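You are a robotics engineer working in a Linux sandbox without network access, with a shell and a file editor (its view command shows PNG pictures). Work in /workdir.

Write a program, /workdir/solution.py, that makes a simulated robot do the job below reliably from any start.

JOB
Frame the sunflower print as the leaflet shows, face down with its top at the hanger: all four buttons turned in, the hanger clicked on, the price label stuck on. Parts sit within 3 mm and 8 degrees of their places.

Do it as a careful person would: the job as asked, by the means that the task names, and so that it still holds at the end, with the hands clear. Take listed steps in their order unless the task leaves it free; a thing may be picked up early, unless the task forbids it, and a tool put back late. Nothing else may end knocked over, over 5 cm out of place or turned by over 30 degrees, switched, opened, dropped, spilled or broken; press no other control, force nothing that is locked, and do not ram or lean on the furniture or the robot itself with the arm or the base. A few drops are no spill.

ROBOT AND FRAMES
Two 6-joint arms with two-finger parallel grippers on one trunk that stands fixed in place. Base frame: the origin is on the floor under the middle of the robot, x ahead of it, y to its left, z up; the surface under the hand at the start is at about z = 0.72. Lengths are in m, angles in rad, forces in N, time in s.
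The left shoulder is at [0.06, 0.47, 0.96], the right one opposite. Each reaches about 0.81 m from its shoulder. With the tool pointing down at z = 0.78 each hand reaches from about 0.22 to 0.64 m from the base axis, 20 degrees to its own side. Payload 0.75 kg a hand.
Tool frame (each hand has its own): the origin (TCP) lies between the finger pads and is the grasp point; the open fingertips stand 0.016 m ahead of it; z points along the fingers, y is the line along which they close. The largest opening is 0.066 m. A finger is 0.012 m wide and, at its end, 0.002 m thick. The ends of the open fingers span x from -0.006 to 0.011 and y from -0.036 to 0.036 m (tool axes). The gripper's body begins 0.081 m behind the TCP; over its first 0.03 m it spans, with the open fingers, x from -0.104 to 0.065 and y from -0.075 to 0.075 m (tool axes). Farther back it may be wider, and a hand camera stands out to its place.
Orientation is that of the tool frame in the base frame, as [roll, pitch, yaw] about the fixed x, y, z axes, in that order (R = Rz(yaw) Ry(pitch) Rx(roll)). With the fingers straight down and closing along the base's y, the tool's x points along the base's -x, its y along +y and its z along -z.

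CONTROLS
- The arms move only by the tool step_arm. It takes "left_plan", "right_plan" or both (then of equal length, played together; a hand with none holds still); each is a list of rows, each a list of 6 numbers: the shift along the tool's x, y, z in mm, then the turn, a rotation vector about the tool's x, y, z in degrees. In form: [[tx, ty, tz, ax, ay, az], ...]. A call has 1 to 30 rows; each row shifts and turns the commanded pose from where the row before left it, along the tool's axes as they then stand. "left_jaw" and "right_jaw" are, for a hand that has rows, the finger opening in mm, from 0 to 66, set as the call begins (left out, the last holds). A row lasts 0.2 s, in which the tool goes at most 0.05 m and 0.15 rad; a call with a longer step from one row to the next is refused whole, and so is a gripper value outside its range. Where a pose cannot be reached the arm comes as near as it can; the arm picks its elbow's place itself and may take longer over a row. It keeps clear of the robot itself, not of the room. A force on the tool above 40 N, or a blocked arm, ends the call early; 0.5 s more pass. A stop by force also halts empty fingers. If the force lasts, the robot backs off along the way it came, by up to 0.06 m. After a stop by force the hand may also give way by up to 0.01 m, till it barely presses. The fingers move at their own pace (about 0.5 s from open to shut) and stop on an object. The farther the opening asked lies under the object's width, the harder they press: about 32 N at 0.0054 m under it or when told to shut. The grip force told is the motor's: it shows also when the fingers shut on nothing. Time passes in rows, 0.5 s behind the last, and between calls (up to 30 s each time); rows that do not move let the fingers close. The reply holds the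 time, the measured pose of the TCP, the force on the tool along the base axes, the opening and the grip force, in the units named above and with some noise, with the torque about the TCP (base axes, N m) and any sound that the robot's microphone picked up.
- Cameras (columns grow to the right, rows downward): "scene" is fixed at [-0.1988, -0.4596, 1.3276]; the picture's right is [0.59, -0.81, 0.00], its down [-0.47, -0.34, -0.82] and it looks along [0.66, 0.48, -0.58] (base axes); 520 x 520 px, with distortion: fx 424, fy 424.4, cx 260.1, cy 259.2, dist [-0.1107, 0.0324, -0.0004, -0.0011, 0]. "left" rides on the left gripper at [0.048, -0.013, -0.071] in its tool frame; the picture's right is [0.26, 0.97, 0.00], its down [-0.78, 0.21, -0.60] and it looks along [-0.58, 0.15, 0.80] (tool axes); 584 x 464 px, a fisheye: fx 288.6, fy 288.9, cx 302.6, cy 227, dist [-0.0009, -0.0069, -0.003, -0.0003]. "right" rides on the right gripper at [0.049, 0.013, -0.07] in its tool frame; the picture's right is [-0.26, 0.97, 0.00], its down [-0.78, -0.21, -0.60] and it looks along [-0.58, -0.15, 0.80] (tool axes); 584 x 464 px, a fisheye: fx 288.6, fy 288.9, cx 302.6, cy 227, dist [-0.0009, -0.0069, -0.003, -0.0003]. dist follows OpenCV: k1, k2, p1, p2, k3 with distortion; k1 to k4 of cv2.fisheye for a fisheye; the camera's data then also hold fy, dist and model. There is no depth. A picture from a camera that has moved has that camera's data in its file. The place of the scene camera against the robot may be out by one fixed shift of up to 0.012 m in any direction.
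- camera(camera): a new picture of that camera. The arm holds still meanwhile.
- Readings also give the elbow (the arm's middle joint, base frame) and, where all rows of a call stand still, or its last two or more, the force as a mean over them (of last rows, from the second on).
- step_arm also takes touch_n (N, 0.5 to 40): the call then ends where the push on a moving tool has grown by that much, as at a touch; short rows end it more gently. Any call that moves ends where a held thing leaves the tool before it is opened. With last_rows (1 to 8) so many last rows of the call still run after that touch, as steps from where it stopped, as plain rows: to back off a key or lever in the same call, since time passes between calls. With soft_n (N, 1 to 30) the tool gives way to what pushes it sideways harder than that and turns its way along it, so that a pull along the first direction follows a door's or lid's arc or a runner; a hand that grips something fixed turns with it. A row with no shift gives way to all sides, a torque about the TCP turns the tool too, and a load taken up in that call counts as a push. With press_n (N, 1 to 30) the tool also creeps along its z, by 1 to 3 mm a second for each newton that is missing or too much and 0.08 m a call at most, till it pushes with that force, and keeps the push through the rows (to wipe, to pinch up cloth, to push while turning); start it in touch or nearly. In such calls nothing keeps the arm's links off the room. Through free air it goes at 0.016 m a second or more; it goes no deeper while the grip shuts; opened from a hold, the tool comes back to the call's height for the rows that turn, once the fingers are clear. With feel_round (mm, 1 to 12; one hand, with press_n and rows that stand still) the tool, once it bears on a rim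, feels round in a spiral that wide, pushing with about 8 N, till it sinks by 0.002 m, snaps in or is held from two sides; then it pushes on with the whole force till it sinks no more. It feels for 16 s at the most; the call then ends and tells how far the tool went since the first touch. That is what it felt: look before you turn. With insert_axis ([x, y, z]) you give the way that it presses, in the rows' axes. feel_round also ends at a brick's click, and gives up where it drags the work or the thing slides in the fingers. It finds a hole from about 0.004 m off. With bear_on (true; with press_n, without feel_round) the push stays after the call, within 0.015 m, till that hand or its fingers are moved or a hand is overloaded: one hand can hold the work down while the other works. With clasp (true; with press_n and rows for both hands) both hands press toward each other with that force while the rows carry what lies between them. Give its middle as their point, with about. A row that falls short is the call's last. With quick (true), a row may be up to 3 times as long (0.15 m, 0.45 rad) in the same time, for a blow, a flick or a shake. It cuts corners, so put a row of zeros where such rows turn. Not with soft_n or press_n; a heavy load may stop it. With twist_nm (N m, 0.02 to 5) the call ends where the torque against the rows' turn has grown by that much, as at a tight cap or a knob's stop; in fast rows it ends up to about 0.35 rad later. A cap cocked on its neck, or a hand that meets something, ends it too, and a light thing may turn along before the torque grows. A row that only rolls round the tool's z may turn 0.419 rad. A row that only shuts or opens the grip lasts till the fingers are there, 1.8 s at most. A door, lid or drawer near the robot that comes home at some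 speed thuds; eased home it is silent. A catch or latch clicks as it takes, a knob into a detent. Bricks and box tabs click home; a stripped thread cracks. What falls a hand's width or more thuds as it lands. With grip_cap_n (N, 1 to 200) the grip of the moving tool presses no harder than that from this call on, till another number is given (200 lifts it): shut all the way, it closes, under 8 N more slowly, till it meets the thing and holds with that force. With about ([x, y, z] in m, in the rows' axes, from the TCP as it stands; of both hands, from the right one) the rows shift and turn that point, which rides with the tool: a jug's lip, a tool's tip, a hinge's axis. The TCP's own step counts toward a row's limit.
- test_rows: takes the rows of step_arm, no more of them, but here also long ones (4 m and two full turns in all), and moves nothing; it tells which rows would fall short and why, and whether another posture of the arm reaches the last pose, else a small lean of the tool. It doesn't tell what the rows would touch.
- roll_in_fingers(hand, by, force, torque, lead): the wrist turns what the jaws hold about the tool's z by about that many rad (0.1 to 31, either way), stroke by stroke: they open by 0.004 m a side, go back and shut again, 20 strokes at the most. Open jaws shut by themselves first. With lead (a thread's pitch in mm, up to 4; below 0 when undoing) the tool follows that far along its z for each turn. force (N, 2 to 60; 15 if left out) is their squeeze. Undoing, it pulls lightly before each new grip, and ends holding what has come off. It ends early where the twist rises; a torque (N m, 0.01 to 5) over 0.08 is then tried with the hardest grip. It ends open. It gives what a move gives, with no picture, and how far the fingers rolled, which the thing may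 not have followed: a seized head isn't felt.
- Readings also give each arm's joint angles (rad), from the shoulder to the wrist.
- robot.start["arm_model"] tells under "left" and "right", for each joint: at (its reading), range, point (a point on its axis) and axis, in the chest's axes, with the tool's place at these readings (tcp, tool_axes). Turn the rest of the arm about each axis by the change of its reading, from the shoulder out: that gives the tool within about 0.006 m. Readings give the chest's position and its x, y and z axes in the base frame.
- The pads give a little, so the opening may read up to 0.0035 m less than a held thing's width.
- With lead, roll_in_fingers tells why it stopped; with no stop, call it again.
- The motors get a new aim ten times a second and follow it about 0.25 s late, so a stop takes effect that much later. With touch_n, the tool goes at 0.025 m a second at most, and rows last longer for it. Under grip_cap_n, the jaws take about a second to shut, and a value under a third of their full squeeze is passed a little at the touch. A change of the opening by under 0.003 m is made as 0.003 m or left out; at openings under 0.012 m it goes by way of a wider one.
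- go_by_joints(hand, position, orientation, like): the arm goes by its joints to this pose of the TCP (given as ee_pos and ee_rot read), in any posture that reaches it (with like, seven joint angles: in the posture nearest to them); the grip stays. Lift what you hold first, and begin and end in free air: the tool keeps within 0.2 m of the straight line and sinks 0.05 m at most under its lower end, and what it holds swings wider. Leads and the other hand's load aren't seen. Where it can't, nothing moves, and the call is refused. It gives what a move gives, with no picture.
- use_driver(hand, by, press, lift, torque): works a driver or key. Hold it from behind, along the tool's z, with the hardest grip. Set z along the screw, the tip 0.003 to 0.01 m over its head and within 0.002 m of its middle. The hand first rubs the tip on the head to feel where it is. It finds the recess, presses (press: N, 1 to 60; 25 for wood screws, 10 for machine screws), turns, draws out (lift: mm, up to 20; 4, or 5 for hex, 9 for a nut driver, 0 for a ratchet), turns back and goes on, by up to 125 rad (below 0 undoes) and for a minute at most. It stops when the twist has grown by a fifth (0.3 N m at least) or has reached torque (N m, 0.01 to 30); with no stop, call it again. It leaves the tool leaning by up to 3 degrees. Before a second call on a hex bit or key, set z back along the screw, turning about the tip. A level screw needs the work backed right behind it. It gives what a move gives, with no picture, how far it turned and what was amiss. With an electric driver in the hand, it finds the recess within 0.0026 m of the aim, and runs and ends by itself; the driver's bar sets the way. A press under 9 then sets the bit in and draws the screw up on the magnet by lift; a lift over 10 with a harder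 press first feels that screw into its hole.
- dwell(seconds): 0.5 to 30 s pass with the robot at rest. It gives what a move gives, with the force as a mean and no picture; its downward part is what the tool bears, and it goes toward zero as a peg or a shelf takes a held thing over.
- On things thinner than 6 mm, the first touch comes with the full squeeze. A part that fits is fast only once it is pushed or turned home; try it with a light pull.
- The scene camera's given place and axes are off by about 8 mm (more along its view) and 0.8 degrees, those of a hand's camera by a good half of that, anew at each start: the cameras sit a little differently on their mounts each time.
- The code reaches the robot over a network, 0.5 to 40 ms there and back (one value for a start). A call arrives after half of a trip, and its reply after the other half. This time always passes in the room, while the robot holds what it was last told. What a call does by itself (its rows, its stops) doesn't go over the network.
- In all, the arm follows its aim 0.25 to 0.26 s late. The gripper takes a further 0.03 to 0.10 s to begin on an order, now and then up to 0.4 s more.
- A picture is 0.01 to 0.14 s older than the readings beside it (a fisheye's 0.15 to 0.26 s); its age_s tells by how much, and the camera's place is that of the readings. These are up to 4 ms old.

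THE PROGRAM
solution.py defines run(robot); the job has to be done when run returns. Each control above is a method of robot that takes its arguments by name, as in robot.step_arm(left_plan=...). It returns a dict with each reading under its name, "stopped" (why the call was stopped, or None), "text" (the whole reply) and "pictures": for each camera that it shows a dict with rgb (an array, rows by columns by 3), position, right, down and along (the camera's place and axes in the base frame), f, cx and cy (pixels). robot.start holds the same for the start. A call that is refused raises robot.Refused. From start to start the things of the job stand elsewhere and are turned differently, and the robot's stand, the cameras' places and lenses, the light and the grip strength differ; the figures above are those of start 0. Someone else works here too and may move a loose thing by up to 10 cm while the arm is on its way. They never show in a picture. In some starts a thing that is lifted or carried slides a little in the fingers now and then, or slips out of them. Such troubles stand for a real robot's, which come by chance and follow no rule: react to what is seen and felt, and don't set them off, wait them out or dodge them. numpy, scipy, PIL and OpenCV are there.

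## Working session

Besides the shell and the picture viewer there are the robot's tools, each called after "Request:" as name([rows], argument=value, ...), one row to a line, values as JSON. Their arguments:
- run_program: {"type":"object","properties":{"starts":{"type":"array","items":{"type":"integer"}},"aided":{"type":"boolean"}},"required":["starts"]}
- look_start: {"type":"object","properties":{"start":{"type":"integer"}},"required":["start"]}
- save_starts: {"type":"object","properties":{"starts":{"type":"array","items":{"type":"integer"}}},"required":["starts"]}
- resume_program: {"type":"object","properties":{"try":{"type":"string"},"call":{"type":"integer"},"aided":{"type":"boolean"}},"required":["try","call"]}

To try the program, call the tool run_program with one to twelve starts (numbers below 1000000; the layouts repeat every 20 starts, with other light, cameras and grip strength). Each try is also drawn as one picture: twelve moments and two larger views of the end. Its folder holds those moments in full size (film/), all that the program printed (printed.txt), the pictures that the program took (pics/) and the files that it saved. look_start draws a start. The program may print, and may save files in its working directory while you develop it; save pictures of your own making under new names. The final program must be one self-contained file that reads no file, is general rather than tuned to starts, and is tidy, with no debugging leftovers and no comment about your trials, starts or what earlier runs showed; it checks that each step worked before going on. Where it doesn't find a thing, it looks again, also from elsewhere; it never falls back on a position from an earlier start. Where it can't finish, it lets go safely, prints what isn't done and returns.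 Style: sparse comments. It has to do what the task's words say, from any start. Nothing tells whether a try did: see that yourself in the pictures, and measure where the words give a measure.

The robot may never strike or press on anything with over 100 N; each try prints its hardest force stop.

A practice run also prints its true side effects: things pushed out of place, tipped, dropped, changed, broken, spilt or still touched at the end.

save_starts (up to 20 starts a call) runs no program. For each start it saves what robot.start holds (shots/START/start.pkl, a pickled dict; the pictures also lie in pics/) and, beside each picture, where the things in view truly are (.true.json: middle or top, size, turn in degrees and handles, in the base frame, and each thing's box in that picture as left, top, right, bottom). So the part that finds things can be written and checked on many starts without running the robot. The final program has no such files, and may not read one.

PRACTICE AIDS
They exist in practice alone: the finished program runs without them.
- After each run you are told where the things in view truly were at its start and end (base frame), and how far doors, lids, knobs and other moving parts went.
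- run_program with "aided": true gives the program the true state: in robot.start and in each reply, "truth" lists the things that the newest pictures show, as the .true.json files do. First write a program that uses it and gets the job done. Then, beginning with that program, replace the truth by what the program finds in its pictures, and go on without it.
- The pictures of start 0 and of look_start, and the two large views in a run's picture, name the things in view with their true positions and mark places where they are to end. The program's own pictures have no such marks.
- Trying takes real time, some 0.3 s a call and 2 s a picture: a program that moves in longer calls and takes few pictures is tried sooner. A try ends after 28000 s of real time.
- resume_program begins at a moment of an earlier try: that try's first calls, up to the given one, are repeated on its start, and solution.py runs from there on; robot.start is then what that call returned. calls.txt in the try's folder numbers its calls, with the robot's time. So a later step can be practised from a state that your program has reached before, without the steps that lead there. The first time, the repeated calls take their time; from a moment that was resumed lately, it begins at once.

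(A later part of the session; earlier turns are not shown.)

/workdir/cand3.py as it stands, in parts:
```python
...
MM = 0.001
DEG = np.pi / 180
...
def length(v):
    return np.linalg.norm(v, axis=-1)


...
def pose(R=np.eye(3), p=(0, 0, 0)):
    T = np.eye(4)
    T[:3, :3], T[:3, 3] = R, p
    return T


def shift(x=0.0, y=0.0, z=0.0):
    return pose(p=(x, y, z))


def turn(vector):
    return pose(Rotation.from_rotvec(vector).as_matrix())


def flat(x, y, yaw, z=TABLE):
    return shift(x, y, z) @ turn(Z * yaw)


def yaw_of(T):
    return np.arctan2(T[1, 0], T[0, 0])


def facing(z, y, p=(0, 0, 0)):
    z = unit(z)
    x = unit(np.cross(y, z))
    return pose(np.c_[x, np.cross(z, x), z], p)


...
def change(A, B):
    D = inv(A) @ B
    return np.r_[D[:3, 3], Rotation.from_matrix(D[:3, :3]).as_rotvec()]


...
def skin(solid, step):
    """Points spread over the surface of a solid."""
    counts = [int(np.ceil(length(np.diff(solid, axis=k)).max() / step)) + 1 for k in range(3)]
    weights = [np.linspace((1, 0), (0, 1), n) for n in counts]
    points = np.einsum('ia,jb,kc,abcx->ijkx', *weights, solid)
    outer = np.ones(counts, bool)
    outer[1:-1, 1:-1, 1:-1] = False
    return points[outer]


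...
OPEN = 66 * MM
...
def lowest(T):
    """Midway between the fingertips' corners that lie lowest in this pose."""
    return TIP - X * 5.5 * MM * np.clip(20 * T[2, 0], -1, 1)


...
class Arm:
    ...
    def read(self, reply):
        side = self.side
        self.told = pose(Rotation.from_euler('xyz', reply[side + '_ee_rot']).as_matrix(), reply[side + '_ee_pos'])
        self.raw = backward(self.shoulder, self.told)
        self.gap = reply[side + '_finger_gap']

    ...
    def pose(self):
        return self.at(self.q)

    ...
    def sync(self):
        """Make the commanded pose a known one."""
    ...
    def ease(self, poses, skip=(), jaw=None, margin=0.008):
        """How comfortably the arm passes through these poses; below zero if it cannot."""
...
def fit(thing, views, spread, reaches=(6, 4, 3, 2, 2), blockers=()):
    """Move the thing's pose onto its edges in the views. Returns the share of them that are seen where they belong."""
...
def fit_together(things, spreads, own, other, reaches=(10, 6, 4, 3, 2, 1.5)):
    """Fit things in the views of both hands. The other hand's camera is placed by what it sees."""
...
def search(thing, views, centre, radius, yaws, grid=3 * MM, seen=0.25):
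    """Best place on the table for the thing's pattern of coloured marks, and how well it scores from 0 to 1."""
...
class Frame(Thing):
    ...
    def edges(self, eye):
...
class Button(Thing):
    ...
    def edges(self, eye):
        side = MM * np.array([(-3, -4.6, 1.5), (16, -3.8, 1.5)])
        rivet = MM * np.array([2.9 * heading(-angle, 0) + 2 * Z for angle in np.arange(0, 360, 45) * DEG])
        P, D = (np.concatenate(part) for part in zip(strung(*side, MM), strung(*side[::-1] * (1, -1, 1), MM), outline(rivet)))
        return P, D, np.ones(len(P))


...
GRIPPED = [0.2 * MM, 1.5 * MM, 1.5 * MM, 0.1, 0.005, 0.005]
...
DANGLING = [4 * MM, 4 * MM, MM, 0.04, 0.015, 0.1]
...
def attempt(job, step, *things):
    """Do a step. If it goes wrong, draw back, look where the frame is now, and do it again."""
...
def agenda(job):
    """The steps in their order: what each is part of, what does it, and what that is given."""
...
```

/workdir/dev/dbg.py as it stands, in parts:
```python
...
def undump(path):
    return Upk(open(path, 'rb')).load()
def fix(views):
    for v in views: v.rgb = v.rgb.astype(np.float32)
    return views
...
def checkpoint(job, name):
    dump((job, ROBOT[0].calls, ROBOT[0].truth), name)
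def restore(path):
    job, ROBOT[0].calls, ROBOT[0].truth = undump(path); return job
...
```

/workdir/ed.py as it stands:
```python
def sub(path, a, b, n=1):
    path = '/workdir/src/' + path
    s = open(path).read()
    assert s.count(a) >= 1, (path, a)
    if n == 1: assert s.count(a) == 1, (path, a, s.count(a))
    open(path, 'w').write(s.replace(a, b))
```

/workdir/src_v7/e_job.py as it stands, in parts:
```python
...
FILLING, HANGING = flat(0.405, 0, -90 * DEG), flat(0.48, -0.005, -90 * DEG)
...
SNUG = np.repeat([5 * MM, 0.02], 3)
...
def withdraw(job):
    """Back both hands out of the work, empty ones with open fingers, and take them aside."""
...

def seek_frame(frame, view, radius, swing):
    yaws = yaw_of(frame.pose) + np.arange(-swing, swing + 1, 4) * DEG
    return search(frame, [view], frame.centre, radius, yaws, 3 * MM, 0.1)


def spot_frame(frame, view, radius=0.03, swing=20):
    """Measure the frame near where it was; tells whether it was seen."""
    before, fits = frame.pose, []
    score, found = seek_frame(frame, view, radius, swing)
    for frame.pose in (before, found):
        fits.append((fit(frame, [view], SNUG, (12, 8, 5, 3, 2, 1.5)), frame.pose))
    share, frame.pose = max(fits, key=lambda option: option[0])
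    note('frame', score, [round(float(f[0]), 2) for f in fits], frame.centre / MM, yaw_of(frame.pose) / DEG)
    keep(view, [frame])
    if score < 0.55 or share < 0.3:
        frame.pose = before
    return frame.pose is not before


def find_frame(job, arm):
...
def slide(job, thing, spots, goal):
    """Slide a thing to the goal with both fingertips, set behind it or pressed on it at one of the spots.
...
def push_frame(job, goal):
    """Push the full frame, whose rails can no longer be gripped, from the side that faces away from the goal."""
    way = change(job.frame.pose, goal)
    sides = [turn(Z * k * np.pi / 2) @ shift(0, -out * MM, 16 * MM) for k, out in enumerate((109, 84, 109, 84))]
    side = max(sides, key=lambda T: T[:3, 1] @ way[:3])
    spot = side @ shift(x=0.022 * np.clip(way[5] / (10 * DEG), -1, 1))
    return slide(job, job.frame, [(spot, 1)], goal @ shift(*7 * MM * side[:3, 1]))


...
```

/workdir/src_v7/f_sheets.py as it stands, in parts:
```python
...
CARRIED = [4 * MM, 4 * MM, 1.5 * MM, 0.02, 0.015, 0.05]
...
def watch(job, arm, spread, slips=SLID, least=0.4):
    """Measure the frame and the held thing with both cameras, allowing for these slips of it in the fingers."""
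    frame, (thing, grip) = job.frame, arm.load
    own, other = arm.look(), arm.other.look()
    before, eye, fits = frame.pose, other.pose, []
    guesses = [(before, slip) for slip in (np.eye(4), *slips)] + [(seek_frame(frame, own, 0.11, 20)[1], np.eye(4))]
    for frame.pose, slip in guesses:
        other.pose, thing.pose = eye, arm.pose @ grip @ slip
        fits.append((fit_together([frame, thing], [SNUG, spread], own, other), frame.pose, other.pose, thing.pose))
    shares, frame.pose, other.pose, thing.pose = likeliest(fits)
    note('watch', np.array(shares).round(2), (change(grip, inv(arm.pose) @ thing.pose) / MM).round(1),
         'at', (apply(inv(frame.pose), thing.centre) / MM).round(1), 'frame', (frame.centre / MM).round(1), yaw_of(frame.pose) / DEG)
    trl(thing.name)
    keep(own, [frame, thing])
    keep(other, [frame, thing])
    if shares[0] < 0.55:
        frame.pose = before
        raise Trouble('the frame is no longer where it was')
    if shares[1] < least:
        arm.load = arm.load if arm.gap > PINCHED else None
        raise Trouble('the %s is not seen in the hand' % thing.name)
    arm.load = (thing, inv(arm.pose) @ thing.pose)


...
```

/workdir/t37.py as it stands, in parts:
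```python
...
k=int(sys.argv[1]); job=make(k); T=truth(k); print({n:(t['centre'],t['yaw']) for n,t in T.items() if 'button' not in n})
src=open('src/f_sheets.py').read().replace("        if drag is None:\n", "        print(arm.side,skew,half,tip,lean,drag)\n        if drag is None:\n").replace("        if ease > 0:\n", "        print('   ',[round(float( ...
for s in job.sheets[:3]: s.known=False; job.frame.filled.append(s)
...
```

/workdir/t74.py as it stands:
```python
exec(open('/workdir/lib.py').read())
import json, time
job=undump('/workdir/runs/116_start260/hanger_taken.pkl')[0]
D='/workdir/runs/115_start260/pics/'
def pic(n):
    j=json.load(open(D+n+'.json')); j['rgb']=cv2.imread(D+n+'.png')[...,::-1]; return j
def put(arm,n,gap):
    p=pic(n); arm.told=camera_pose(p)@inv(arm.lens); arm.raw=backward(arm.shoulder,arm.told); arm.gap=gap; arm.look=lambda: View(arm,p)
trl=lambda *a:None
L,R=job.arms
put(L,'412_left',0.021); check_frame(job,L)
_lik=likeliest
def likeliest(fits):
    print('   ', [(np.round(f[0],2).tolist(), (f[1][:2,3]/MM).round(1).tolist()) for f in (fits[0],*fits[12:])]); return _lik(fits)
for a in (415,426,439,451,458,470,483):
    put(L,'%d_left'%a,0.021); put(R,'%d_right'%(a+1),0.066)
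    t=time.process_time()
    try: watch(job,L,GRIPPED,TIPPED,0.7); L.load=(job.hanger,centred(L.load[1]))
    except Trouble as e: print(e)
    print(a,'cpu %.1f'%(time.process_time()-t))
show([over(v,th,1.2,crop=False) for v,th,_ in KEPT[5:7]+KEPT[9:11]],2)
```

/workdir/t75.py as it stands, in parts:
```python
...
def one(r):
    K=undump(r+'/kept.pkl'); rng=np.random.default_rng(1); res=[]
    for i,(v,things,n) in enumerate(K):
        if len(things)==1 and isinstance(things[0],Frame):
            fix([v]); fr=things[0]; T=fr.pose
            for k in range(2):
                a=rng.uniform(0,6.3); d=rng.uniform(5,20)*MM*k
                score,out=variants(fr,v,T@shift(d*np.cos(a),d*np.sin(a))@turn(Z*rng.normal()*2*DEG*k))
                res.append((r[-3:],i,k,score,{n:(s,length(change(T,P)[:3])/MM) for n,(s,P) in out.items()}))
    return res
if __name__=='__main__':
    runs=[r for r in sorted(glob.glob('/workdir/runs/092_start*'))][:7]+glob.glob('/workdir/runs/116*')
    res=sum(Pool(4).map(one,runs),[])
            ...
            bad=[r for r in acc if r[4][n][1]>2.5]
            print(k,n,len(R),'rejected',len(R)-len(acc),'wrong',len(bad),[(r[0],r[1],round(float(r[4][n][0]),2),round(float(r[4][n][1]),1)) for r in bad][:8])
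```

```bash
cd /workdir && python - <<'EOF'
from ed import sub
sub('e_job.py', '''def seek_frame(frame, view, radius, swing):
    yaws = yaw_of(frame.pose) + np.arange(-swing, swing + 1, 4) * DEG
    return search(frame, [view], frame.centre, radius, yaws, 3 * MM, 0.1)
''', '''def seek_frame(frame, view, radius, swing):
    """How well the frame's colours are found in the view, and two guesses of its place: by them, and by its edges."""
    yaws = yaw_of(frame.pose) + np.arange(-swing, swing + 1, 4) * DEG
    score, found = search(frame, [view], frame.centre, radius, yaws, 3 * MM, 0.1)
    frame.pose = found
    fit(frame, [view], SNUG, (40, 28, 18, 12))
    return score, [found, frame.pose]
''')
sub('e_job.py', '''    for frame.pose in (before, found):
''', '''    for frame.pose in (before, *found):
''')
sub('f_sheets.py', '''    guesses = [(before, slip) for slip in (np.eye(4), *slips)] + [(seek_frame(frame, own, 0.11, 20)[1], np.eye(4))]
''', '''    guesses = [(before, slip) for slip in (np.eye(4), *slips)]
    guesses += [(found, np.eye(4)) for found in seek_frame(frame, own, 0.11, 20)[1]]
''')
sub('f_sheets.py', "    if shares[0] < 0.55:\n", "    if shares[0] < 0.65:\n")
sub('e_job.py', '''    """Push the full frame, whose rails can no longer be gripped, from the side that faces away from the goal."""
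''', '''    """Push the full frame, whose rails can no longer be gripped, from the side that faces away from the goal.
    Where that side is out of reach, drag it by its backing."""
''')
sub('e_job.py', '''    spot = side @ shift(x=0.022 * np.clip(way[5] / (10 * DEG), -1, 1))
    return slide(job, job.frame, [(spot, 1)], goal @ shift(*7 * MM * side[:3, 1]))
''', '''    behind, upon = side @ shift(x=0.022 * np.clip(way[5] / (10 * DEG), -1, 1)), pose(side[:3, :3], job.frame.floor * Z)
    return slide(job, job.frame, [(behind, 1), (upon, 0.01)], goal @ shift(*7 * MM * side[:3, 1]))
''')
EOF
grep -n "seek_frame" src/*.py | cut -c1-140; python t74.py | grep -v cpu; cat > t76.py <<'EOF'
exec(open('/workdir/lib.py').read())
from multiprocessing import Pool
note=lambda *a:None
def one(r):
    K=undump(r+'/kept.pkl'); rng=np.random.default_rng(1); res=[]
    for i in range(len(K)-1):
        (a,ta,na),(b,tb,nb)=K[i],K[i+1]
        if len(ta)==2 and len(tb)==2 and na==nb and isinstance(ta[0],Frame) and not isinstance(ta[1],Button):
            fix([a,b]); fr,th=ta; T,H,eye=fr.pose,th.pose,b.pose
            spread=GRIPPED if isinstance(th,Hanger) else DANGLING if isinstance(th,Label) else CARRIED
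            for k in range(2):
                an=rng.uniform(0,6.3); d=rng.uniform(6,20)*MM*k
                before=fr.pose=T@shift(d*np.cos(an),d*np.sin(an))@turn(Z*rng.normal()*1.5*DEG*k); fits=[]
                for fr.pose in [before]+seek_frame(fr,a,0.11,20)[1]:
                    b.pose,th.pose=eye,H
                    fits.append((fit_together([fr,th],[SNUG,spread],a,b),fr.pose))
                o={}
                for n,f in (('old',fits[:2]),('new',fits)):
                    s,P=likeliest(f); o[n]=(s[0],length(change(T,P)[:3])/MM)
                res.append((r[-3:],i,k,th.name[:6],o))
    return res
if __name__=='__main__':
    runs=[r for r in sorted(glob.glob('/workdir/runs/092_start*'))][:5]+glob.glob('/workdir/runs/116*')
    res=sum(Pool(2).map(one,runs),[])
    for k in (0,1):
        R=[r for r in res if r[2]==k]
        for n,least in (('old',0.55),('new',0.55),('new',0.65),('new',0.7)):
            acc=[r for r in R if r[4][n][0]>=least]
            bad=[r for r in acc if r[4][n][1]>2.5]
            print(k,n,least,len(R),'rejected',len(R)-len(acc),'wrong',len(bad),[(r[0],r[3],round(float(r[4][n][0]),2),round(float(r[4][n][1]),1)) for r in bad][:8])
EOF
OMP_NUM_THREADS=1 OPENBLAS_NUM_THREADS=1 python t76.py
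```

```text
src/e_job.py:133:def seek_frame(frame, view, radius, swing):
src/e_job.py:145:    score, found = seek_frame(frame, view, radius, swing)
src/f_sheets.py:138:    guesses += [(found, np.eye(4)) for found in seek_frame(frame, own, 0.11, 20)[1]]
frame 0.946 [0.52, 0.52, 0.52] [480.6261 -12.3758 719.8422] -90.424
    [([0.85, 0.96], [480.7, -11.6]), ([0.85, 0.95], [480.7, -11.6]), ([0.85, 0.95], [480.7, -11.6])]
watch [0.85 0.96] [ 0.   1.2  2.3 -9.2  0.7  1.7] at [ -1.4 -93.9  46.7] frame [480.7 -11.6 720.3] -90.310
    [([0.87, 0.91], [479.8, -11.6]), ([0.87, 0.91], [479.8, -11.6]), ([0.87, 0.91], [479.8, -11.6])]
watch [0.87 0.91] [-0.  -0.  -1.7 16.9 -1.1  0.2] at [  0.2 -92.   26.2] frame [479.8 -11.6 719.6] -90.579
    [([0.54, 0.94], [478.7, -14.4]), ([0.64, 0.86], [479.6, -13.4]), ([0.88, 0.98], [491.0, -14.6])]
watch [0.88 0.98] [   0.1   -1.2    0.  -100.5    1.1    1.6] at [  -2.5 -100.8   24.3] frame [491.  -14.6 720.5] -90.680
    [([0.86, 0.94], [491.8, -14.7]), ([0.86, 0.94], [491.8, -14.7]), ([0.86, 0.94], [491.8, -14.7])]
watch [0.86 0.94] [  0.   -0.2   0.9 -34.7  -1.5   2.1] at [  -0.7 -101.4   22.5] frame [491.8 -14.7 720.5] -90.249
    [([0.88, 0.97], [491.2, -15.0]), ([0.88, 0.97], [491.2, -15.0]), ([0.88, 0.97], [491.2, -15.0])]
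watch [0.88 0.97] [ 0.   0.4  0.2 35.  -0.7  2.8] at [  -0.4 -106.3   27.4] frame [491.2 -15.  720.5] -90.540
    [([0.87, 0.96], [494.1, -13.6]), ([0.87, 0.96], [494.1, -13.6]), ([0.87, 0.96], [494.1, -13.6])]
watch [0.87 0.96] [ 0.  -0.  -0.3 10.8 -0.7  1.6] at [   0.3 -104.7   22.6] frame [494.1 -13.6 720.1] -90.252
    [([0.82, 0.94], [499.8, -16.5]), ([0.82, 0.94], [499.8, -16.5]), ([0.82, 0.95], [499.8, -16.6])]
watch [0.82 0.94] [  0.   -0.2  -0.5 -50.8   0.1   1.6] at [  -4.  -106.8   16.1] frame [499.8 -16.5 720.5] -90.446
0 old 0.55 168 rejected 0 wrong 0 []
0 new 0.55 168 rejected 0 wrong 0 []
0 new 0.65 168 rejected 0 wrong 0 []
0 new 0.7 168 rejected 0 wrong 0 []
1 old 0.55 168 rejected 31 wrong 44 [('200', 'glass ', 0.69, 5.2), ('200', 'glass ', 0.56, 15.3), ('200', 'window', 0.68, 19.9), ('200', 'sunflo', 0.75, 5.9), ('200', 'sunflo', 0.86, 5.4), ('200', 'backin', 0.74, 21.6), ('200', 'backin', 0.57, 17.5), ('200', 'price ', 0.86, 4.5)]
1 new 0.55 168 rejected 28 wrong 35 [('200', 'glass ', 0.69, 5.2), ('200', 'window', 0.68, 19.9), ('200', 'sunflo', 0.75, 5.9), ('200', 'backin', 0.74, 21.6), ('200', 'backin', 0.57, 17.5), ('200', 'price ', 0.86, 4.5), ('201', 'glass ', 0.59, 8.6), ('201', 'sunflo', 0.62, 8.9)]
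1 new 0.65 168 rejected 40 wrong 25 [('200', 'glass ', 0.69, 5.2), ('200', 'window', 0.68, 19.9), ('200', 'sunflo', 0.75, 5.9), ('200', 'backin', 0.74, 21.6), ('200', 'price ', 0.86, 4.5), ('201', 'backin', 0.72, 2.7), ('201', 'backin', 0.87, 8.4), ('201', 'pictur', 0.74, 5.4)]
1 new 0.7 168 rejected 49 wrong 16 [('200', 'sunflo', 0.75, 5.9), ('200', 'backin', 0.74, 21.6), ('200', 'price ', 0.86, 4.5), ('201', 'backin', 0.72, 2.7), ('201', 'backin', 0.87, 8.4), ('201', 'pictur', 0.74, 5.4), ('201', 'price ', 0.91, 4.1), ('202', 'backin', 0.77, 8.6)]
```

```bash
cd /workdir && python - <<'EOF'
s=open('t76.py').read()
s=s.replace("""                for fr.pose in [before]+seek_frame(fr,a,0.11,20)[1]:
""","""                G=[before]+seek_frame(fr,a,0.11,20)[1]; fr.pose=before; b.pose=eye
                G+=seek_frame(fr,b,0.11,20)[1]; fr.pose=before
                G+=[search(fr,[a,b],fr.centre,0.11,yaw_of(before)+np.arange(-20,21,4)*DEG,3*MM,0.1)[1]]; fr.pose=G[-1]
                fit(fr,[a,b],SNUG,(40,28,18,12),[th]); G+=[fr.pose]
                for fr.pose in G:
""").replace("(('old',fits[:2]),('new',fits))","(('own',fits[:3]),('other',fits[:1]+fits[3:5]),('each',fits[:5]),('joint',fits[:1]+fits[5:]),('all',fits))")
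s=s.replace("(('old',0.55),('new',0.55),('new',0.65),('new',0.7))","[(n,0.65) for n in ('own','other','each','joint','all')]").replace("[:8])","[:5])")
s=s.replace("d=rng.uniform(6,20)*MM*k","d=rng.uniform(*[(0,0),(6,20),(20,90)][k])*MM").replace("1.5*DEG*k","1.5*DEG*k*k").replace("for k in range(2)","for k in range(3)").replace("for k in (0,1)","for k in (0,1,2)")
open('t76.py','w').write(s)
EOF
OMP_NUM_THREADS=1 OPENBLAS_NUM_THREADS=1 python t76.py
```

```text
0 own 0.65 168 rejected 0 wrong 0 []
0 other 0.65 168 rejected 0 wrong 0 []
0 each 0.65 168 rejected 0 wrong 0 []
0 joint 0.65 168 rejected 0 wrong 0 []
0 all 0.65 168 rejected 0 wrong 0 []
1 own 0.65 168 rejected 35 wrong 16 [('200', 'glass ', 0.72, 9.9), ('200', 'window', 0.71, 14.8), ('200', 'window', 0.67, 17.3), ('200', 'sunflo', 0.77, 17.4), ('201', 'backin', 0.81, 2.6)]
1 other 0.65 168 rejected 5 wrong 19 [('200', 'glass ', 0.76, 3.3), ('200', 'glass ', 0.75, 3.4), ('200', 'backin', 0.86, 3.5), ('201', 'window', 0.77, 10.4), ('201', 'sunflo', 0.76, 10.4)]
1 each 0.65 168 rejected 0 wrong 10 [('200', 'glass ', 0.75, 3.4), ('200', 'backin', 0.86, 3.5), ('201', 'window', 0.77, 10.4), ('201', 'sunflo', 0.73, 4.1), ('202', 'sunflo', 0.89, 2.6)]
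1 joint 0.65 168 rejected 3 wrong 4 [('201', 'backin', 0.81, 2.6), ('202', 'backin', 0.9, 2.9), ('203', 'sunflo', 0.79, 2.9), ('260', 'sunflo', 0.67, 6.9)]
1 all 0.65 168 rejected 0 wrong 2 [('202', 'backin', 0.9, 2.9), ('203', 'sunflo', 0.79, 2.9)]
2 own 0.65 168 rejected 78 wrong 7 [('200', 'glass ', 0.74, 9.3), ('201', 'sunflo', 0.69, 3.0), ('201', 'backin', 0.92, 5.9), ('201', 'backin', 0.82, 3.1), ('204', 'sunflo', 0.69, 19.4)]
2 other 0.65 168 rejected 18 wrong 20 [('200', 'glass ', 0.72, 6.6), ('200', 'glass ', 0.75, 3.5), ('200', 'sunflo', 0.83, 4.7), ('200', 'backin', 0.76, 5.9), ('201', 'sunflo', 0.73, 4.0)]
2 each 0.65 168 rejected 1 wrong 15 [('200', 'glass ', 0.75, 3.5), ('200', 'sunflo', 0.83, 4.7), ('200', 'backin', 0.76, 5.9), ('201', 'sunflo', 0.73, 4.0), ('201', 'sunflo', 0.68, 8.9)]
2 joint 0.65 168 rejected 3 wrong 3 [('200', 'window', 0.86, 3.5), ('204', 'sunflo', 0.75, 3.3), ('260', 'sunflo', 0.76, 7.5)]
2 all 0.65 168 rejected 1 wrong 2 [('201', 'sunflo', 0.68, 8.9), ('260', 'backin', 0.97, 3.2)]
```

```bash
cd /workdir && python - <<'EOF'
from ed import sub
sub('e_job.py', '''def seek_frame(frame, view, radius, swing):
    """How well the frame's colours are found in the view, and two guesses of its place: by them, and by its edges."""
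    yaws = yaw_of(frame.pose) + np.arange(-swing, swing + 1, 4) * DEG
    score, found = search(frame, [view], frame.centre, radius, yaws, 3 * MM, 0.1)
    frame.pose = found
    fit(frame, [view], SNUG, (40, 28, 18, 12))
''', '''def seek_frame(frame, views, radius, swing, blockers=()):
    """How well the frame's colours are found in the views, and two guesses of its place: by them, and by its edges."""
    yaws = yaw_of(frame.pose) + np.arange(-swing, swing + 1, 4) * DEG
    score, found = search(frame, views, frame.centre, radius, yaws, 3 * MM, 0.1)
    frame.pose = found
    fit(frame, views, SNUG, (40, 28, 18, 12), blockers)
''')
sub('e_job.py', "seek_frame(frame, view, radius, swing)\n    for", "seek_frame(frame, [view], radius, swing)\n    for")
sub('f_sheets.py', '''    guesses += [(found, np.eye(4)) for found in seek_frame(frame, own, 0.11, 20)[1]]
''', '''    thing.pose = arm.pose @ grip
    guesses += [(found, np.eye(4)) for found in seek_frame(frame, [own, other], 0.11, 20, [thing])[1]]
''')
EOF
python t74.py | grep "^watch\|^the" | cut -c1-150
cat > dev/drag.py <<'EOF'
@experiment
def run(robot):
    job = restore('/workdir/runs/116_start260/step17.pkl')
    for arm in job.arms:
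        arm.read(robot.start); arm.jaw = OPEN
    for arm in job.arms:
        arm.sync()
    job.frame.pose = HANGING
    find_frame(job, job.left); withdraw(job)
    steps = agenda(job)
    for k, (_, step, *things) in list(enumerate(steps))[18:]:
        attempt(job, step, *things)
        checkpoint(job, 'step%d' % k)
    note('END')
EOF
./build.sh drag
```

```text
watch [0.85 0.96] [ 0.   1.2  2.3 -9.2  0.7  1.7] at [ -1.4 -93.9  46.7] frame [480.7 -11.6 720.3] -90.310
watch [0.87 0.91] [-0.  -0.  -1.7 16.9 -1.1  0.2] at [  0.2 -92.   26.2] frame [479.8 -11.6 719.6] -90.579
watch [0.88 0.97] [  0.1  -1.2  -0.  -99.5   1.2   1.5] at [  -2.5 -100.8   24.3] frame [491.  -14.6 720.5] -90.678
watch [0.86 0.94] [  0.   -0.2   0.9 -35.5  -1.5   2.1] at [  -0.7 -101.4   22.5] frame [491.8 -14.7 720.5] -90.249
watch [0.88 0.97] [ 0.   0.4  0.2 35.4 -0.7  2.8] at [  -0.4 -106.3   27.4] frame [491.2 -15.  720.5] -90.540
watch [0.87 0.96] [ 0.  -0.  -0.3  9.2 -0.7  1.6] at [   0.3 -104.7   22.6] frame [494.1 -13.6 720.1] -90.252
watch [0.82 0.95] [  0.   -0.2  -0.5 -49.6   0.1   1.6] at [  -4.  -106.8   16.1] frame [499.8 -16.5 720.5] -90.446
```

Request:
resume_program(try="115_start260", call=458, aided=true)

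```text
start 260: the program ran to its end; ended at 985 s after 14 calls; force stops 0; side effects: none; picture: runs/117_start260/film.png
truly, at the start (base frame, m): picture frame middle [0.453, -0.057, 0.728], turned -94.0 degrees; glass pane middle [0.439, 0.305, 0.802], turned -77.0 degrees; window mat middle [0.488, -0.243, 0.802], turned -73.0 degrees; sunflower print middle [0.637, 0.324, 0.802], turned -94.0 degrees; backing board middle [0.593, -0.299, 0.802], turned -93.0 degrees; price label middle [0.278, -0.319, 0.795], turned -69.0 degrees; picture hanger middle [0.364, 0.143, 0.725], turned 173.0 degrees; label feeder middle [0.32, -0.303, 0.757], turned -69.0 degrees; sheet holder middle [0.486, -0.244, 0.731], turned -73.0 degrees; left turn button middle [0.459, 0.003, 0.741], turned to 0.0 degrees (shut 0.0, open 90.0); top turn button middle [0.364, -0.103, 0.741], turned to 0.0 degrees (shut 0.0, open 90.0); right turn button middle [0.447, -0.117, 0.741], turned to 0.0 degrees (shut 0.0, open 90.0); sheet holder middle [0.593, -0.299, 0.731], turned -93.0 degrees; hanger block middle [0.34, 0.29, 0.729], turned -90.0 degrees; bottom turn button middle [0.539, -0.043, 0.741], turned to 0.0 degrees (shut 0.0, open 90.0); sheet holder middle [0.44, 0.305, 0.731], turned -77.0 degrees
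truly, at the end (base frame, m): picture frame middle [0.501, -0.017, 0.728], turned -91.0 degrees; backing board middle [0.5, -0.017, 0.733], turned -91.0 degrees; price label middle [0.278, -0.319, 0.795], turned -69.0 degrees; picture hanger middle [0.363, 0.138, 0.725], turned 173.0 degrees; label feeder middle [0.32, -0.303, 0.757], turned -69.0 degrees; hanger block middle [0.34, 0.29, 0.729], turned -90.0 degrees; sheet holder middle [0.441, 0.306, 0.731], turned -77.0 degrees; sheet holder middle [0.486, -0.244, 0.731], turned -74.0 degrees; sheet holder middle [0.595, -0.299, 0.731], turned -90.0 degrees; sheet holder middle [0.634, 0.324, 0.731], turned -94.0 degrees; top turn button middle [0.424, -0.058, 0.741], turned to 90.0 degrees (shut 0.0, open 90.0); right turn button middle [0.488, -0.068, 0.741], turned to 90.0 degrees (shut 0.0, open 90.0)
truly, parts that move: left turn button turns from 0 (shut) to 90 (open) degrees: 0 at the start, 0 to 90 on the way, 90 at the end; top turn button turns from 0 (shut) to 90 (open) degrees: 0 at the start, 0 to 90 on the way, 90 at the end; right turn button turns from 0 (shut) to 90 (open) degrees: 0 at the start, 0 to 90 on the way, 90 at the end; bottom turn button turns from 0 (shut) to 90 (open) degrees: 0 at the start, 0 to 90 on the way, 90 at the end
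Trying again, since the frame is out of reach.
Trying again, since the frame is out of reach.
Trying again, since the frame is out of reach.
```

```bash
cd /workdir && cut -c1-170 runs/117_start260/notes.txt | head -12; sed -n '/^class Leaflet/,/^class /p' src/d_things.py | head -20; cat > t77.py <<'EOF'
exec(open('/workdir/lib.py').read())
job=undump('/workdir/runs/116_start260/step17.pkl')[0]
fr=job.frame; print('leaflet',job.leaflet.centre,yaw_of(job.leaflet.pose)/DEG)
fr.pose=flat(0.500,-0.016,-90.5*DEG); goal=HANGING
way = change(fr.pose, goal); print(way)
sides = [turn(Z * k * np.pi / 2) @ shift(0, -out * MM, 16 * MM) for k, out in enumerate((109, 84, 109, 84))]
side = max(sides, key=lambda T: T[:3, 1] @ way[:3])
for name,spot in (('behind',side),('upon',pose(side[:3,:3],fr.floor*Z))):
  for arm in job.arms:
    for half in (1,-1):
        row=[]
        for lean in range(-50,51,10):
            touch = spot @ turn(X * lean * DEG) @ facing(-Z, X * half); touch = touch @ shift(*-lowest(touch))
            poses = [shift(z=h) @ T @ touch for T in (fr.pose, goal) for h in (0.04, 0)]
            row.append(arm.ease(poses,[fr],0.056,margin=-4*MM))
        print(name,arm.side,half,np.round(row,2))
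EOF
python t77.py
```

```text
[309 939s]   moved picture frame [0.43, 0.002, 0.728] -82.0 -> [0.501, -0.017, 0.728] -91.0 tilt 0
[309 939s]   moved glass pane [0.43, 0.002, 0.726] -82.0 -> [0.5, -0.016, 0.726] -91.0 tilt 0
[309 939s]   moved window mat [0.43, 0.001, 0.729] -82.0 -> [0.5, -0.017, 0.729] -91.0 tilt 0
[309 939s]   moved sunflower print [0.43, 0.001, 0.731] -82.0 -> [0.5, -0.017, 0.731] -91.0 tilt 0
[309 939s]   moved backing board [0.429, 0.001, 0.733] -82.0 -> [0.5, -0.017, 0.733] -91.0 tilt 0
[312 945s] frame 0.908 [0.55, 0.98, 0.98] [498.9778 -16.4853 720.5748] -90.619
[313 951s] best frame -0.003
[313 951s] TROUBLE set_hanger the frame is out of reach 
[315 956s] frame 0.927 [0.99, 0.99, 0.99] [498.9607 -16.5862 720.5585] -90.658
[316 962s] best frame -0.003
[316 962s] TROUBLE set_hanger the frame is out of reach 
[318 968s] frame 0.928 [0.99, 0.99, 0.99] [498.8411 -16.388  720.3765] -90.636
class Leaflet(Thing):
    def __init__(self):
        Thing.__init__(self, 'leaflet', [block(-210, 210, -97 + 0.5 * z, 97, 0, z + 34) for z in range(0, 265, 33)])

    def tint(self, colours):
        bright, red, blue = colours
        return ramp(bright, 0.6, 0.75) * ramp(abs(red - 0.04), 0.1, 0.06) * ramp(abs(blue + 0.13), 0.14, 0.08)

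    def marks(self):
        def face(xs, zs):
            return MM * np.array([(x, 0.5 * z - 97, z) for x in xs for z in zs])
        across = np.linspace(-200, 200, 15)
        return pattern([face(across, (8, 60, 120)), face((-200, 200), (30, 90, 150))],
                       [face(across, (0,)) - 0.012 * Y, face((-224, 224), (8, 30, 60, 90, 120, 150))])


def brass(colours):
    _, red, blue = colours
    return ramp(blue + 0.5 * red, -0.5, -0.72) * ramp(red, 0.0, 0.1)

leaflet [0.76 0.01 0.72] -96.0
[-0.0108 -0.0201  0.      0.      0.      0.0087]
behind left 1 [-1. -1. -1. -1. -1. -1. -1. -1. -1. -1. -1.]
behind left -1 [-1. -1. -1. -1. -1. -1. -1. -1. -1. -1. -1.]
behind right 1 [-1. -1. -1. -1. -1. -1. -1. -1. -1. -1. -1.]
behind right -1 [-1. -1. -1. -1. -1. -1. -1. -1. -1. -1. -1.]
upon left 1 [ 0.28 -1.   -1.   -1.   -1.   -1.   -1.   -1.   -1.   -1.   -1.  ]
upon left -1 [-1. -1. -1. -1. -1. -1. -1. -1. -1. -1. -1.]
upon right 1 [ 0.37  0.38  0.34 -1.   -1.   -1.   -1.   -1.   -1.   -1.   -1.  ]
upon right -1 [ 0.13  0.38  0.36  0.29 -1.   -1.   -1.   -1.   -1.   -1.   -1.  ]
```

```bash
cd /workdir && python - <<'EOF'
from ed import sub
sub('e_job.py', '''    behind, upon = side @ shift(x=0.022 * np.clip(way[5] / (10 * DEG), -1, 1)), pose(side[:3, :3], job.frame.floor * Z)
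    return slide(job, job.frame, [(behind, 1), (upon, 0.01)], goal @ shift(*7 * MM * side[:3, 1]))
''', '''    spots = [(side @ shift(x=0.022 * np.clip(way[5] / (10 * DEG), -1, 1)), 1)]
    spots += [(pose(T[:3, :3], job.frame.floor * Z), 0.01) for T in sides]
    return slide(job, job.frame, spots, goal @ shift(*7 * MM * side[:3, 1]))
''')
EOF
./build.sh drag
```

```text
(no output)
```

Request:
resume_program(try="115_start260", call=458, aided=true)

```text
start 260: the program ran to its end; ended at 1476 s after 265 calls; force stops 0; side effects: none; picture: runs/118_start260/film.png
truly, at the start (base frame, m): picture frame middle [0.453, -0.057, 0.728], turned -94.0 degrees; glass pane middle [0.439, 0.305, 0.802], turned -77.0 degrees; window mat middle [0.488, -0.243, 0.802], turned -73.0 degrees; sunflower print middle [0.637, 0.324, 0.802], turned -94.0 degrees; backing board middle [0.593, -0.299, 0.802], turned -93.0 degrees; price label middle [0.278, -0.319, 0.795], turned -69.0 degrees; picture hanger middle [0.364, 0.143, 0.725], turned 173.0 degrees; label feeder middle [0.32, -0.303, 0.757], turned -69.0 degrees; sheet holder middle [0.486, -0.244, 0.731], turned -73.0 degrees; left turn button middle [0.459, 0.003, 0.741], turned to 0.0 degrees (shut 0.0, open 90.0); top turn button middle [0.364, -0.103, 0.741], turned to 0.0 degrees (shut 0.0, open 90.0); right turn button middle [0.447, -0.117, 0.741], turned to 0.0 degrees (shut 0.0, open 90.0); sheet holder middle [0.593, -0.299, 0.731], turned -93.0 degrees; hanger block middle [0.34, 0.29, 0.729], turned -90.0 degrees; bottom turn button middle [0.539, -0.043, 0.741], turned to 0.0 degrees (shut 0.0, open 90.0); sheet holder middle [0.44, 0.305, 0.731], turned -77.0 degrees
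truly, at the end (base frame, m): picture frame middle [0.494, -0.014, 0.728], turned -92.0 degrees; sunflower print middle [0.493, -0.014, 0.731], turned -92.0 degrees; backing board middle [0.494, -0.014, 0.733], turned -92.0 degrees; price label middle [0.495, -0.014, 0.735], turned -92.0 degrees; picture hanger middle [0.402, -0.011, 0.738], turned 88.0 degrees; label feeder middle [0.32, -0.303, 0.757], turned -69.0 degrees; hanger block middle [0.34, 0.29, 0.729], turned -90.0 degrees; sheet holder middle [0.441, 0.306, 0.731], turned -77.0 degrees; sheet holder middle [0.486, -0.244, 0.731], turned -74.0 degrees; sheet holder middle [0.595, -0.299, 0.731], turned -90.0 degrees; sheet holder middle [0.634, 0.324, 0.731], turned -94.0 degrees; top turn button middle [0.417, -0.053, 0.741], turned to 90.0 degrees (shut 0.0, open 90.0); right turn button middle [0.48, -0.064, 0.741], turned to 90.0 degrees (shut 0.0, open 90.0)
truly, parts that move: left turn button turns from 0 (shut) to 90 (open) degrees: 0 at the start, 0 to 90 on the way, 90 at the end; top turn button turns from 0 (shut) to 90 (open) degrees: 0 at the start, 0 to 90 on the way, 90 at the end; right turn button turns from 0 (shut) to 90 (open) degrees: 0 at the start, 0 to 90 on the way, 90 at the end; bottom turn button turns from 0 (shut) to 90 (open) degrees: 0 at the start, 0 to 90 on the way, 90 at the end
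```

```bash
cd /workdir && grep -v "truth\|moved [gwsb]\|slipped\|dab\|settle" runs/118_start260/notes.txt | cut -c1-165 | head -70
```

```text
[309 939s]   moved picture frame [0.43, 0.002, 0.728] -82.0 -> [0.501, -0.017, 0.728] -91.0 tilt 0
[312 945s] frame 0.909 [0.51, 0.98, 0.98] [498.7161 -16.4504 720.3779] -90.610
[313 951s] best frame 0.002
[316 959s] frame 0.933 [0.55, 0.55, 0.55] [499.6665 -16.0481 720.771 ] -90.738
[325 974s] frame 0.905 [0.52, 0.9, 0.9] [498.8417 -16.6607 719.8561] -90.781
[326 981s] best frame 0.002
[329 989s] frame 0.942 [0.56, 0.56, 0.56] [498.8043 -16.076  720.6215] -90.769
[334 1000s] frame 0.911 [0.57, 0.9, 0.9] [496.9227 -15.8322 719.6534] -90.871
[335 1007s] best frame 0.002
[338 1015s] frame 0.933 [0.54, 0.54, 0.54] [496.8885 -15.4128 720.4936] -90.826
[343 1027s] frame 0.910 [0.52, 0.9, 0.9] [495.7329 -13.7778 720.2472] -90.946
[344 1034s] best frame 0.002
[347 1042s] frame 0.932 [0.57, 0.57, 0.57] [495.1    -13.9639 722.4684] -90.853
[356 1056s] frame 0.913 [0.52, 0.9, 0.9] [492.8762 -13.9937 719.8938] -91.081
[359 1067s] glints [[356.0, 142.0]] [0.21]
[361 1070s] hanger 0.515 [0.96, 0.78] [0.364  0.1386 0.7232] 173.184
[364 1080s] hanger 0.920 [0.73, 0.57] [0.3623 0.1351 0.724 ] 173.847
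[379 1096s] gap 21.100
[380 1098s]   moved picture hanger [0.363, 0.137, 0.725] 174.0 -> [0.364, 0.138, 0.765] 173.0 tilt 90
[380 1098s] dumped hanger_taken
[381 1106s]   moved picture hanger [0.364, 0.138, 0.765] 173.0 -> [0.324, 0.056, 0.84] 119.0 tilt 41
[382 1110s]   moved picture hanger [0.324, 0.056, 0.84] 119.0 -> [0.4, -0.013, 0.769] 88.0 tilt 2
[383 1110s] frame 0.935 [0.53, 0.53, 0.53] [492.8411 -12.7487 720.5995] -90.632
[387 1119s] watch [0.83 0.96] [ -0.    1.1   0.4 -38.4   1.2  -0.9] at [  2.1 -93.6  48.1] frame [493.1 -13.2 720.3] -90.772
[387 1119s]   true in frame picture hanger [  1.6 -94.   50. ] 179.000 3 [0.761, 0.779] [0.494, -0.014, 0.728] -91.000
[388 1123s]   moved picture hanger [0.4, -0.014, 0.77] 88.0 -> [0.4, -0.01, 0.748] 88.0 tilt 0
[400 1132s] watch [0.83 0.96] [-0.   0.5 -0.1 -4.   0.4 -2. ] at [  0.6 -91.   28.8] frame [493.  -13.4 720.6] -90.847
[400 1132s]   true in frame picture hanger [  0.6 -91.   31. ] 180.000 1 [0.742, 0.76] [0.494, -0.014, 0.728] -91.000
[408 1140s] watch [0.85 0.97] [-0.  -0.2  0.3 -3.8  0.2 -1.6] at [ -0.1 -91.1  24.5] frame [492.7 -13.3 720.4] -90.789
[408 1140s]   true in frame picture hanger [ -0.4 -91.   26. ] 180.000 0 [0.738, 0.755] [0.494, -0.014, 0.728] -91.000
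[420 1152s] watch [0.85 0.94] [ -0.1  -0.2  -0.1 -40.2  -0.3  -0.9] at [  0.3 -91.7  18. ] frame [493.  -12.2 720.1] -91.162
[420 1152s]   true in frame picture hanger [  1.2 -92.   20. ] 181.000 0 [0.731, 0.748] [0.494, -0.013, 0.728] -92.000
[420 1152s] to seat [ -0.3   0.1   1.8 -38.5  -2.    4.9]
[425 1159s] placed [0.82 0.85] [ -0.1  -0.2   1.2 -23.1   9.3  19.6]
[425 1159s]   true in frame picture hanger [  1.2 -92.   20. ] 181.000 0 [0.731, 0.748] [0.494, -0.013, 0.728] -92.000
[425 1159s] dumped step18
[425 1159s] best spot to press 0.432
[429 1173s] frame 0.961 [0.42, 0.42, 0.42] [492.592  -12.1999 720.4878] -91.328
[436 1182s] SOUND heard: snap
[441 1195s]   true in frame picture hanger [  1.2 -92.   18. ] 181.000 0 [0.73, 0.747] [0.494, -0.013, 0.728] -92.000
[441 1195s] dumped step19
[443 1198s] label 0.849 1.000 [ 0.2781 -0.3189  0.7974] -68.876
[443 1198s] scoop 74.000
[445 1203s] label 0.867 0.978 [ 0.2771 -0.3193  0.7962] -68.758
[445 1203s] beside [-0.4337 -0.4301 -0.4254 -0.4238]
[455 1219s]   moved price label [0.278, -0.319, 0.795] -69.0 -> [0.289, -0.315, 0.808] -69.0 tilt 0
[456 1219s] flat 0.778 [ 0.2781  0.2802  0.3877  6.7424 -4.2432 -4.4571]
[470 1238s]   moved price label [0.286, -0.316, 0.808] -69.0 -> [0.291, -0.317, 0.857] -69.0 tilt 75
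[471 1238s] flat 0.020 [ 0.1191  0.1614  0.01    0.0664 -0.0493  0.4063]
[471 1238s] label gap 0.000
[471 1238s] dumped label_taken
[472 1245s]   moved price label [0.291, -0.317, 0.857] -69.0 -> [0.494, -0.057, 0.812] -89.0 tilt 54
[473 1248s]   moved price label [0.494, -0.057, 0.812] -89.0 -> [0.503, -0.012, 0.788] -91.0 tilt 48
[477 1255s] watch [0.95 1.  ] [-0.1 -1.5  0.8 33.  -3.9 -0.9] at [-3.2 11.  71.7] frame [492.4 -12.6 720.7] -91.330
[477 1255s]   true in frame price label [-2.3  9.9 69. ] 1.000 48 [0.762, 0.817] [0.494, -0.013, 0.728] -92.000
[478 1255s] frame 0.911 [0.79, 0.79, 0.79] [492.2752 -12.5784 721.1799] -91.218
[479 1258s]   moved price label [0.504, -0.011, 0.789] -91.0 -> [0.507, -0.012, 0.771] -92.0 tilt 50
[480 1263s]   moved price label [0.507, -0.012, 0.771] -92.0 -> [0.496, -0.011, 0.745] -92.0 tilt 1
[481 1263s] frame 0.960 [0.77, 0.77, 0.77] [492.037  -12.9138 721.1625] -91.172
[481 1263s] label miss 1.000 [-2.2325 -0.8745] -0.525
[481 1263s]   true in frame price label [-2.1  2.9 25. ] 0.000 1 [0.735, 0.755] [0.493, -0.013, 0.728] -92.000
[484 1278s]   moved price label [0.497, -0.011, 0.745] -92.0 -> [0.505, -0.012, 0.779] -92.0 tilt 50
[487 1285s] frame 0.922 [0.76, 0.75, 0.76] [492.2507 -13.252  721.873 ] -91.096
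[489 1292s]   moved price label [0.505, -0.015, 0.77] -92.0 -> [0.494, -0.014, 0.745] -91.0 tilt 3
[490 1292s] frame 0.957 [0.73, 0.69, 0.74] [492.2491 -13.2687 721.9273] -91.145
[490 1292s] label miss 1.000 [-0.7813 -2.9073] 0.325
[490 1292s]   true in frame price label [ 1.  0. 25.] 1.000 3 [0.735, 0.756] [0.494, -0.013, 0.728] -92.000
[493 1306s]   moved price label [0.494, -0.014, 0.746] -91.0 -> [0.506, -0.016, 0.786] -92.0 tilt 49
[496 1313s] frame 0.879 [0.75, 0.74, 0.75] [492.4547 -13.8868 722.1438] -90.966
[497 1315s]   moved price label [0.505, -0.016, 0.786] -92.0 -> [0.506, -0.016, 0.773] -92.0 tilt 49
```

```bash
cd /workdir && grep -n "place_frame(" src/*.py | cut -c1-130; cat src/g_buttons.py
```

```text
src/e_job.py:232:def place_frame(job, goal, off, turned):
src/f_sheets.py:186:    place_frame(job, FILLING, 16, 10)
src/g_buttons.py:32:    place_frame(job, FILLING, 45, 35)
src/h_hanger.py:183:    place_frame(job, HANGING, 18, 20)
src/i_label.py:192:    place_frame(job, HANGING, 40, 25)


# ---------------------------------------------------------------- the buttons

TURNED, ENOUGH = 94 * DEG, 86 * DEG
AJAR, BEARING = 19 * MM, 9 * MM


def button_angle(frame, button, view):
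    """Measure the button; tells how far it is turned in."""
    seat, angles = frame.pose @ button.seat, np.arange(-21, 112, 3) * DEG
    tab = MM * np.array([(x, y, 1.5) for x in (8, 11, 14, 17) for y in (-2.5, 0, 2.5)]
                        + [(x, 0, z) for x in (9, 12, 15) for z in (5, 9)])
    uv = view.project(np.array([apply(seat @ turn(Z * angle), tab) for angle in angles]))
    score = (sample(brass(view.colours()), uv) * view.sees(uv)).mean(1)
    button.pose = seat @ turn(Z * np.average(angles, weights=np.maximum(score - 0.7 * score.max(), 0) + 1e-9))
    share = fit(button, [view], [2 * MM, 2 * MM, 0.3 * MM, 0.002, 0.002, 0.2], (8, 5, 3, 2, 2))
    note('button', button.name, score.max(), share, yaw_of(inv(seat) @ button.pose) / DEG, 'true', ROBOT[0].truth.get(button.name.replace('button', 'turn button'), {}).get('now'))
    if score.max() < 0.4 or share < 0.5:
        raise Trouble('the %s is not seen' % button.name)
    return yaw_of(inv(seat) @ button.pose)


def turn_button(job, button):
    """Pinch the button's fin and turn it about its rivet, bearing down so that the frame stays."""
    frame, options = job.frame, []

    def look_from(angle):
        arm.travel(arm.joints(shift(z=0.04) @ frame.pose @ button.seat @ turn(Z * angle) @ hold), OPEN)
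        return button_angle(frame, button, check_frame(job, arm))

    place_frame(job, FILLING, 45, 35)
    for arm, half, lean in itertools.product(job.arms, (1, -1), (0, 15, -15, 25, -25, 35, -35)):
        hold = shift((12 - lean / 15) * MM, 0, 3.5 * MM) @ turn(Y * lean * DEG) @ facing(-Z, Y * half)
        hold = hold @ shift(*-TIP) @ shift(z=-5 * MM * abs(np.sin(lean * DEG)))
        arc = [frame.pose @ button.seat @ turn(Z * angle) @ hold for angle in np.linspace(0, TURNED, 5)]
        poses = [shift(z=0.04) @ arc[0], *arc, shift(z=0.04) @ arc[-1]]
        options.append((arm.ease(poses, [frame], AJAR, margin=0) * (1 - abs(lean) / 55), arm, hold))
    arm, hold = best(options, button.name)
    arm.other.park()
    angle = look_from(0)
    for more in (0, 3 * DEG, 6 * DEG, 9 * DEG):
        if angle > ENOUGH:
            break
        for height in (0.012, 0):
            arm.line(shift(z=height) @ button.pose @ hold, 0.005, AJAR)
            arm.settle(shift(z=height) @ button.pose @ hold, within=MM, tries=5)
        arm.grip(0)
        note('fin', arm.gap / MM)
        if arm.gap < 0.01:
            steps = np.linspace(0, TURNED + more - angle, 4 + int((TURNED - angle) / (6 * DEG)))
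            arm.through([button.pose @ flat(0, 0, step, -BEARING) @ hold for step in (0, 0, *steps)], free=False)
        else:
            hold = shift(z=2 * MM) @ hold
        arm.grip(max(AJAR, arm.gap + 4 * MM))
        arm.line(shift(z=0.04) @ arm.pose)
        angle = look_from(np.pi / 2)
    arm.park()
    if angle <= ENOUGH:
        raise Trouble('the %s did not turn in' % button.name)
```

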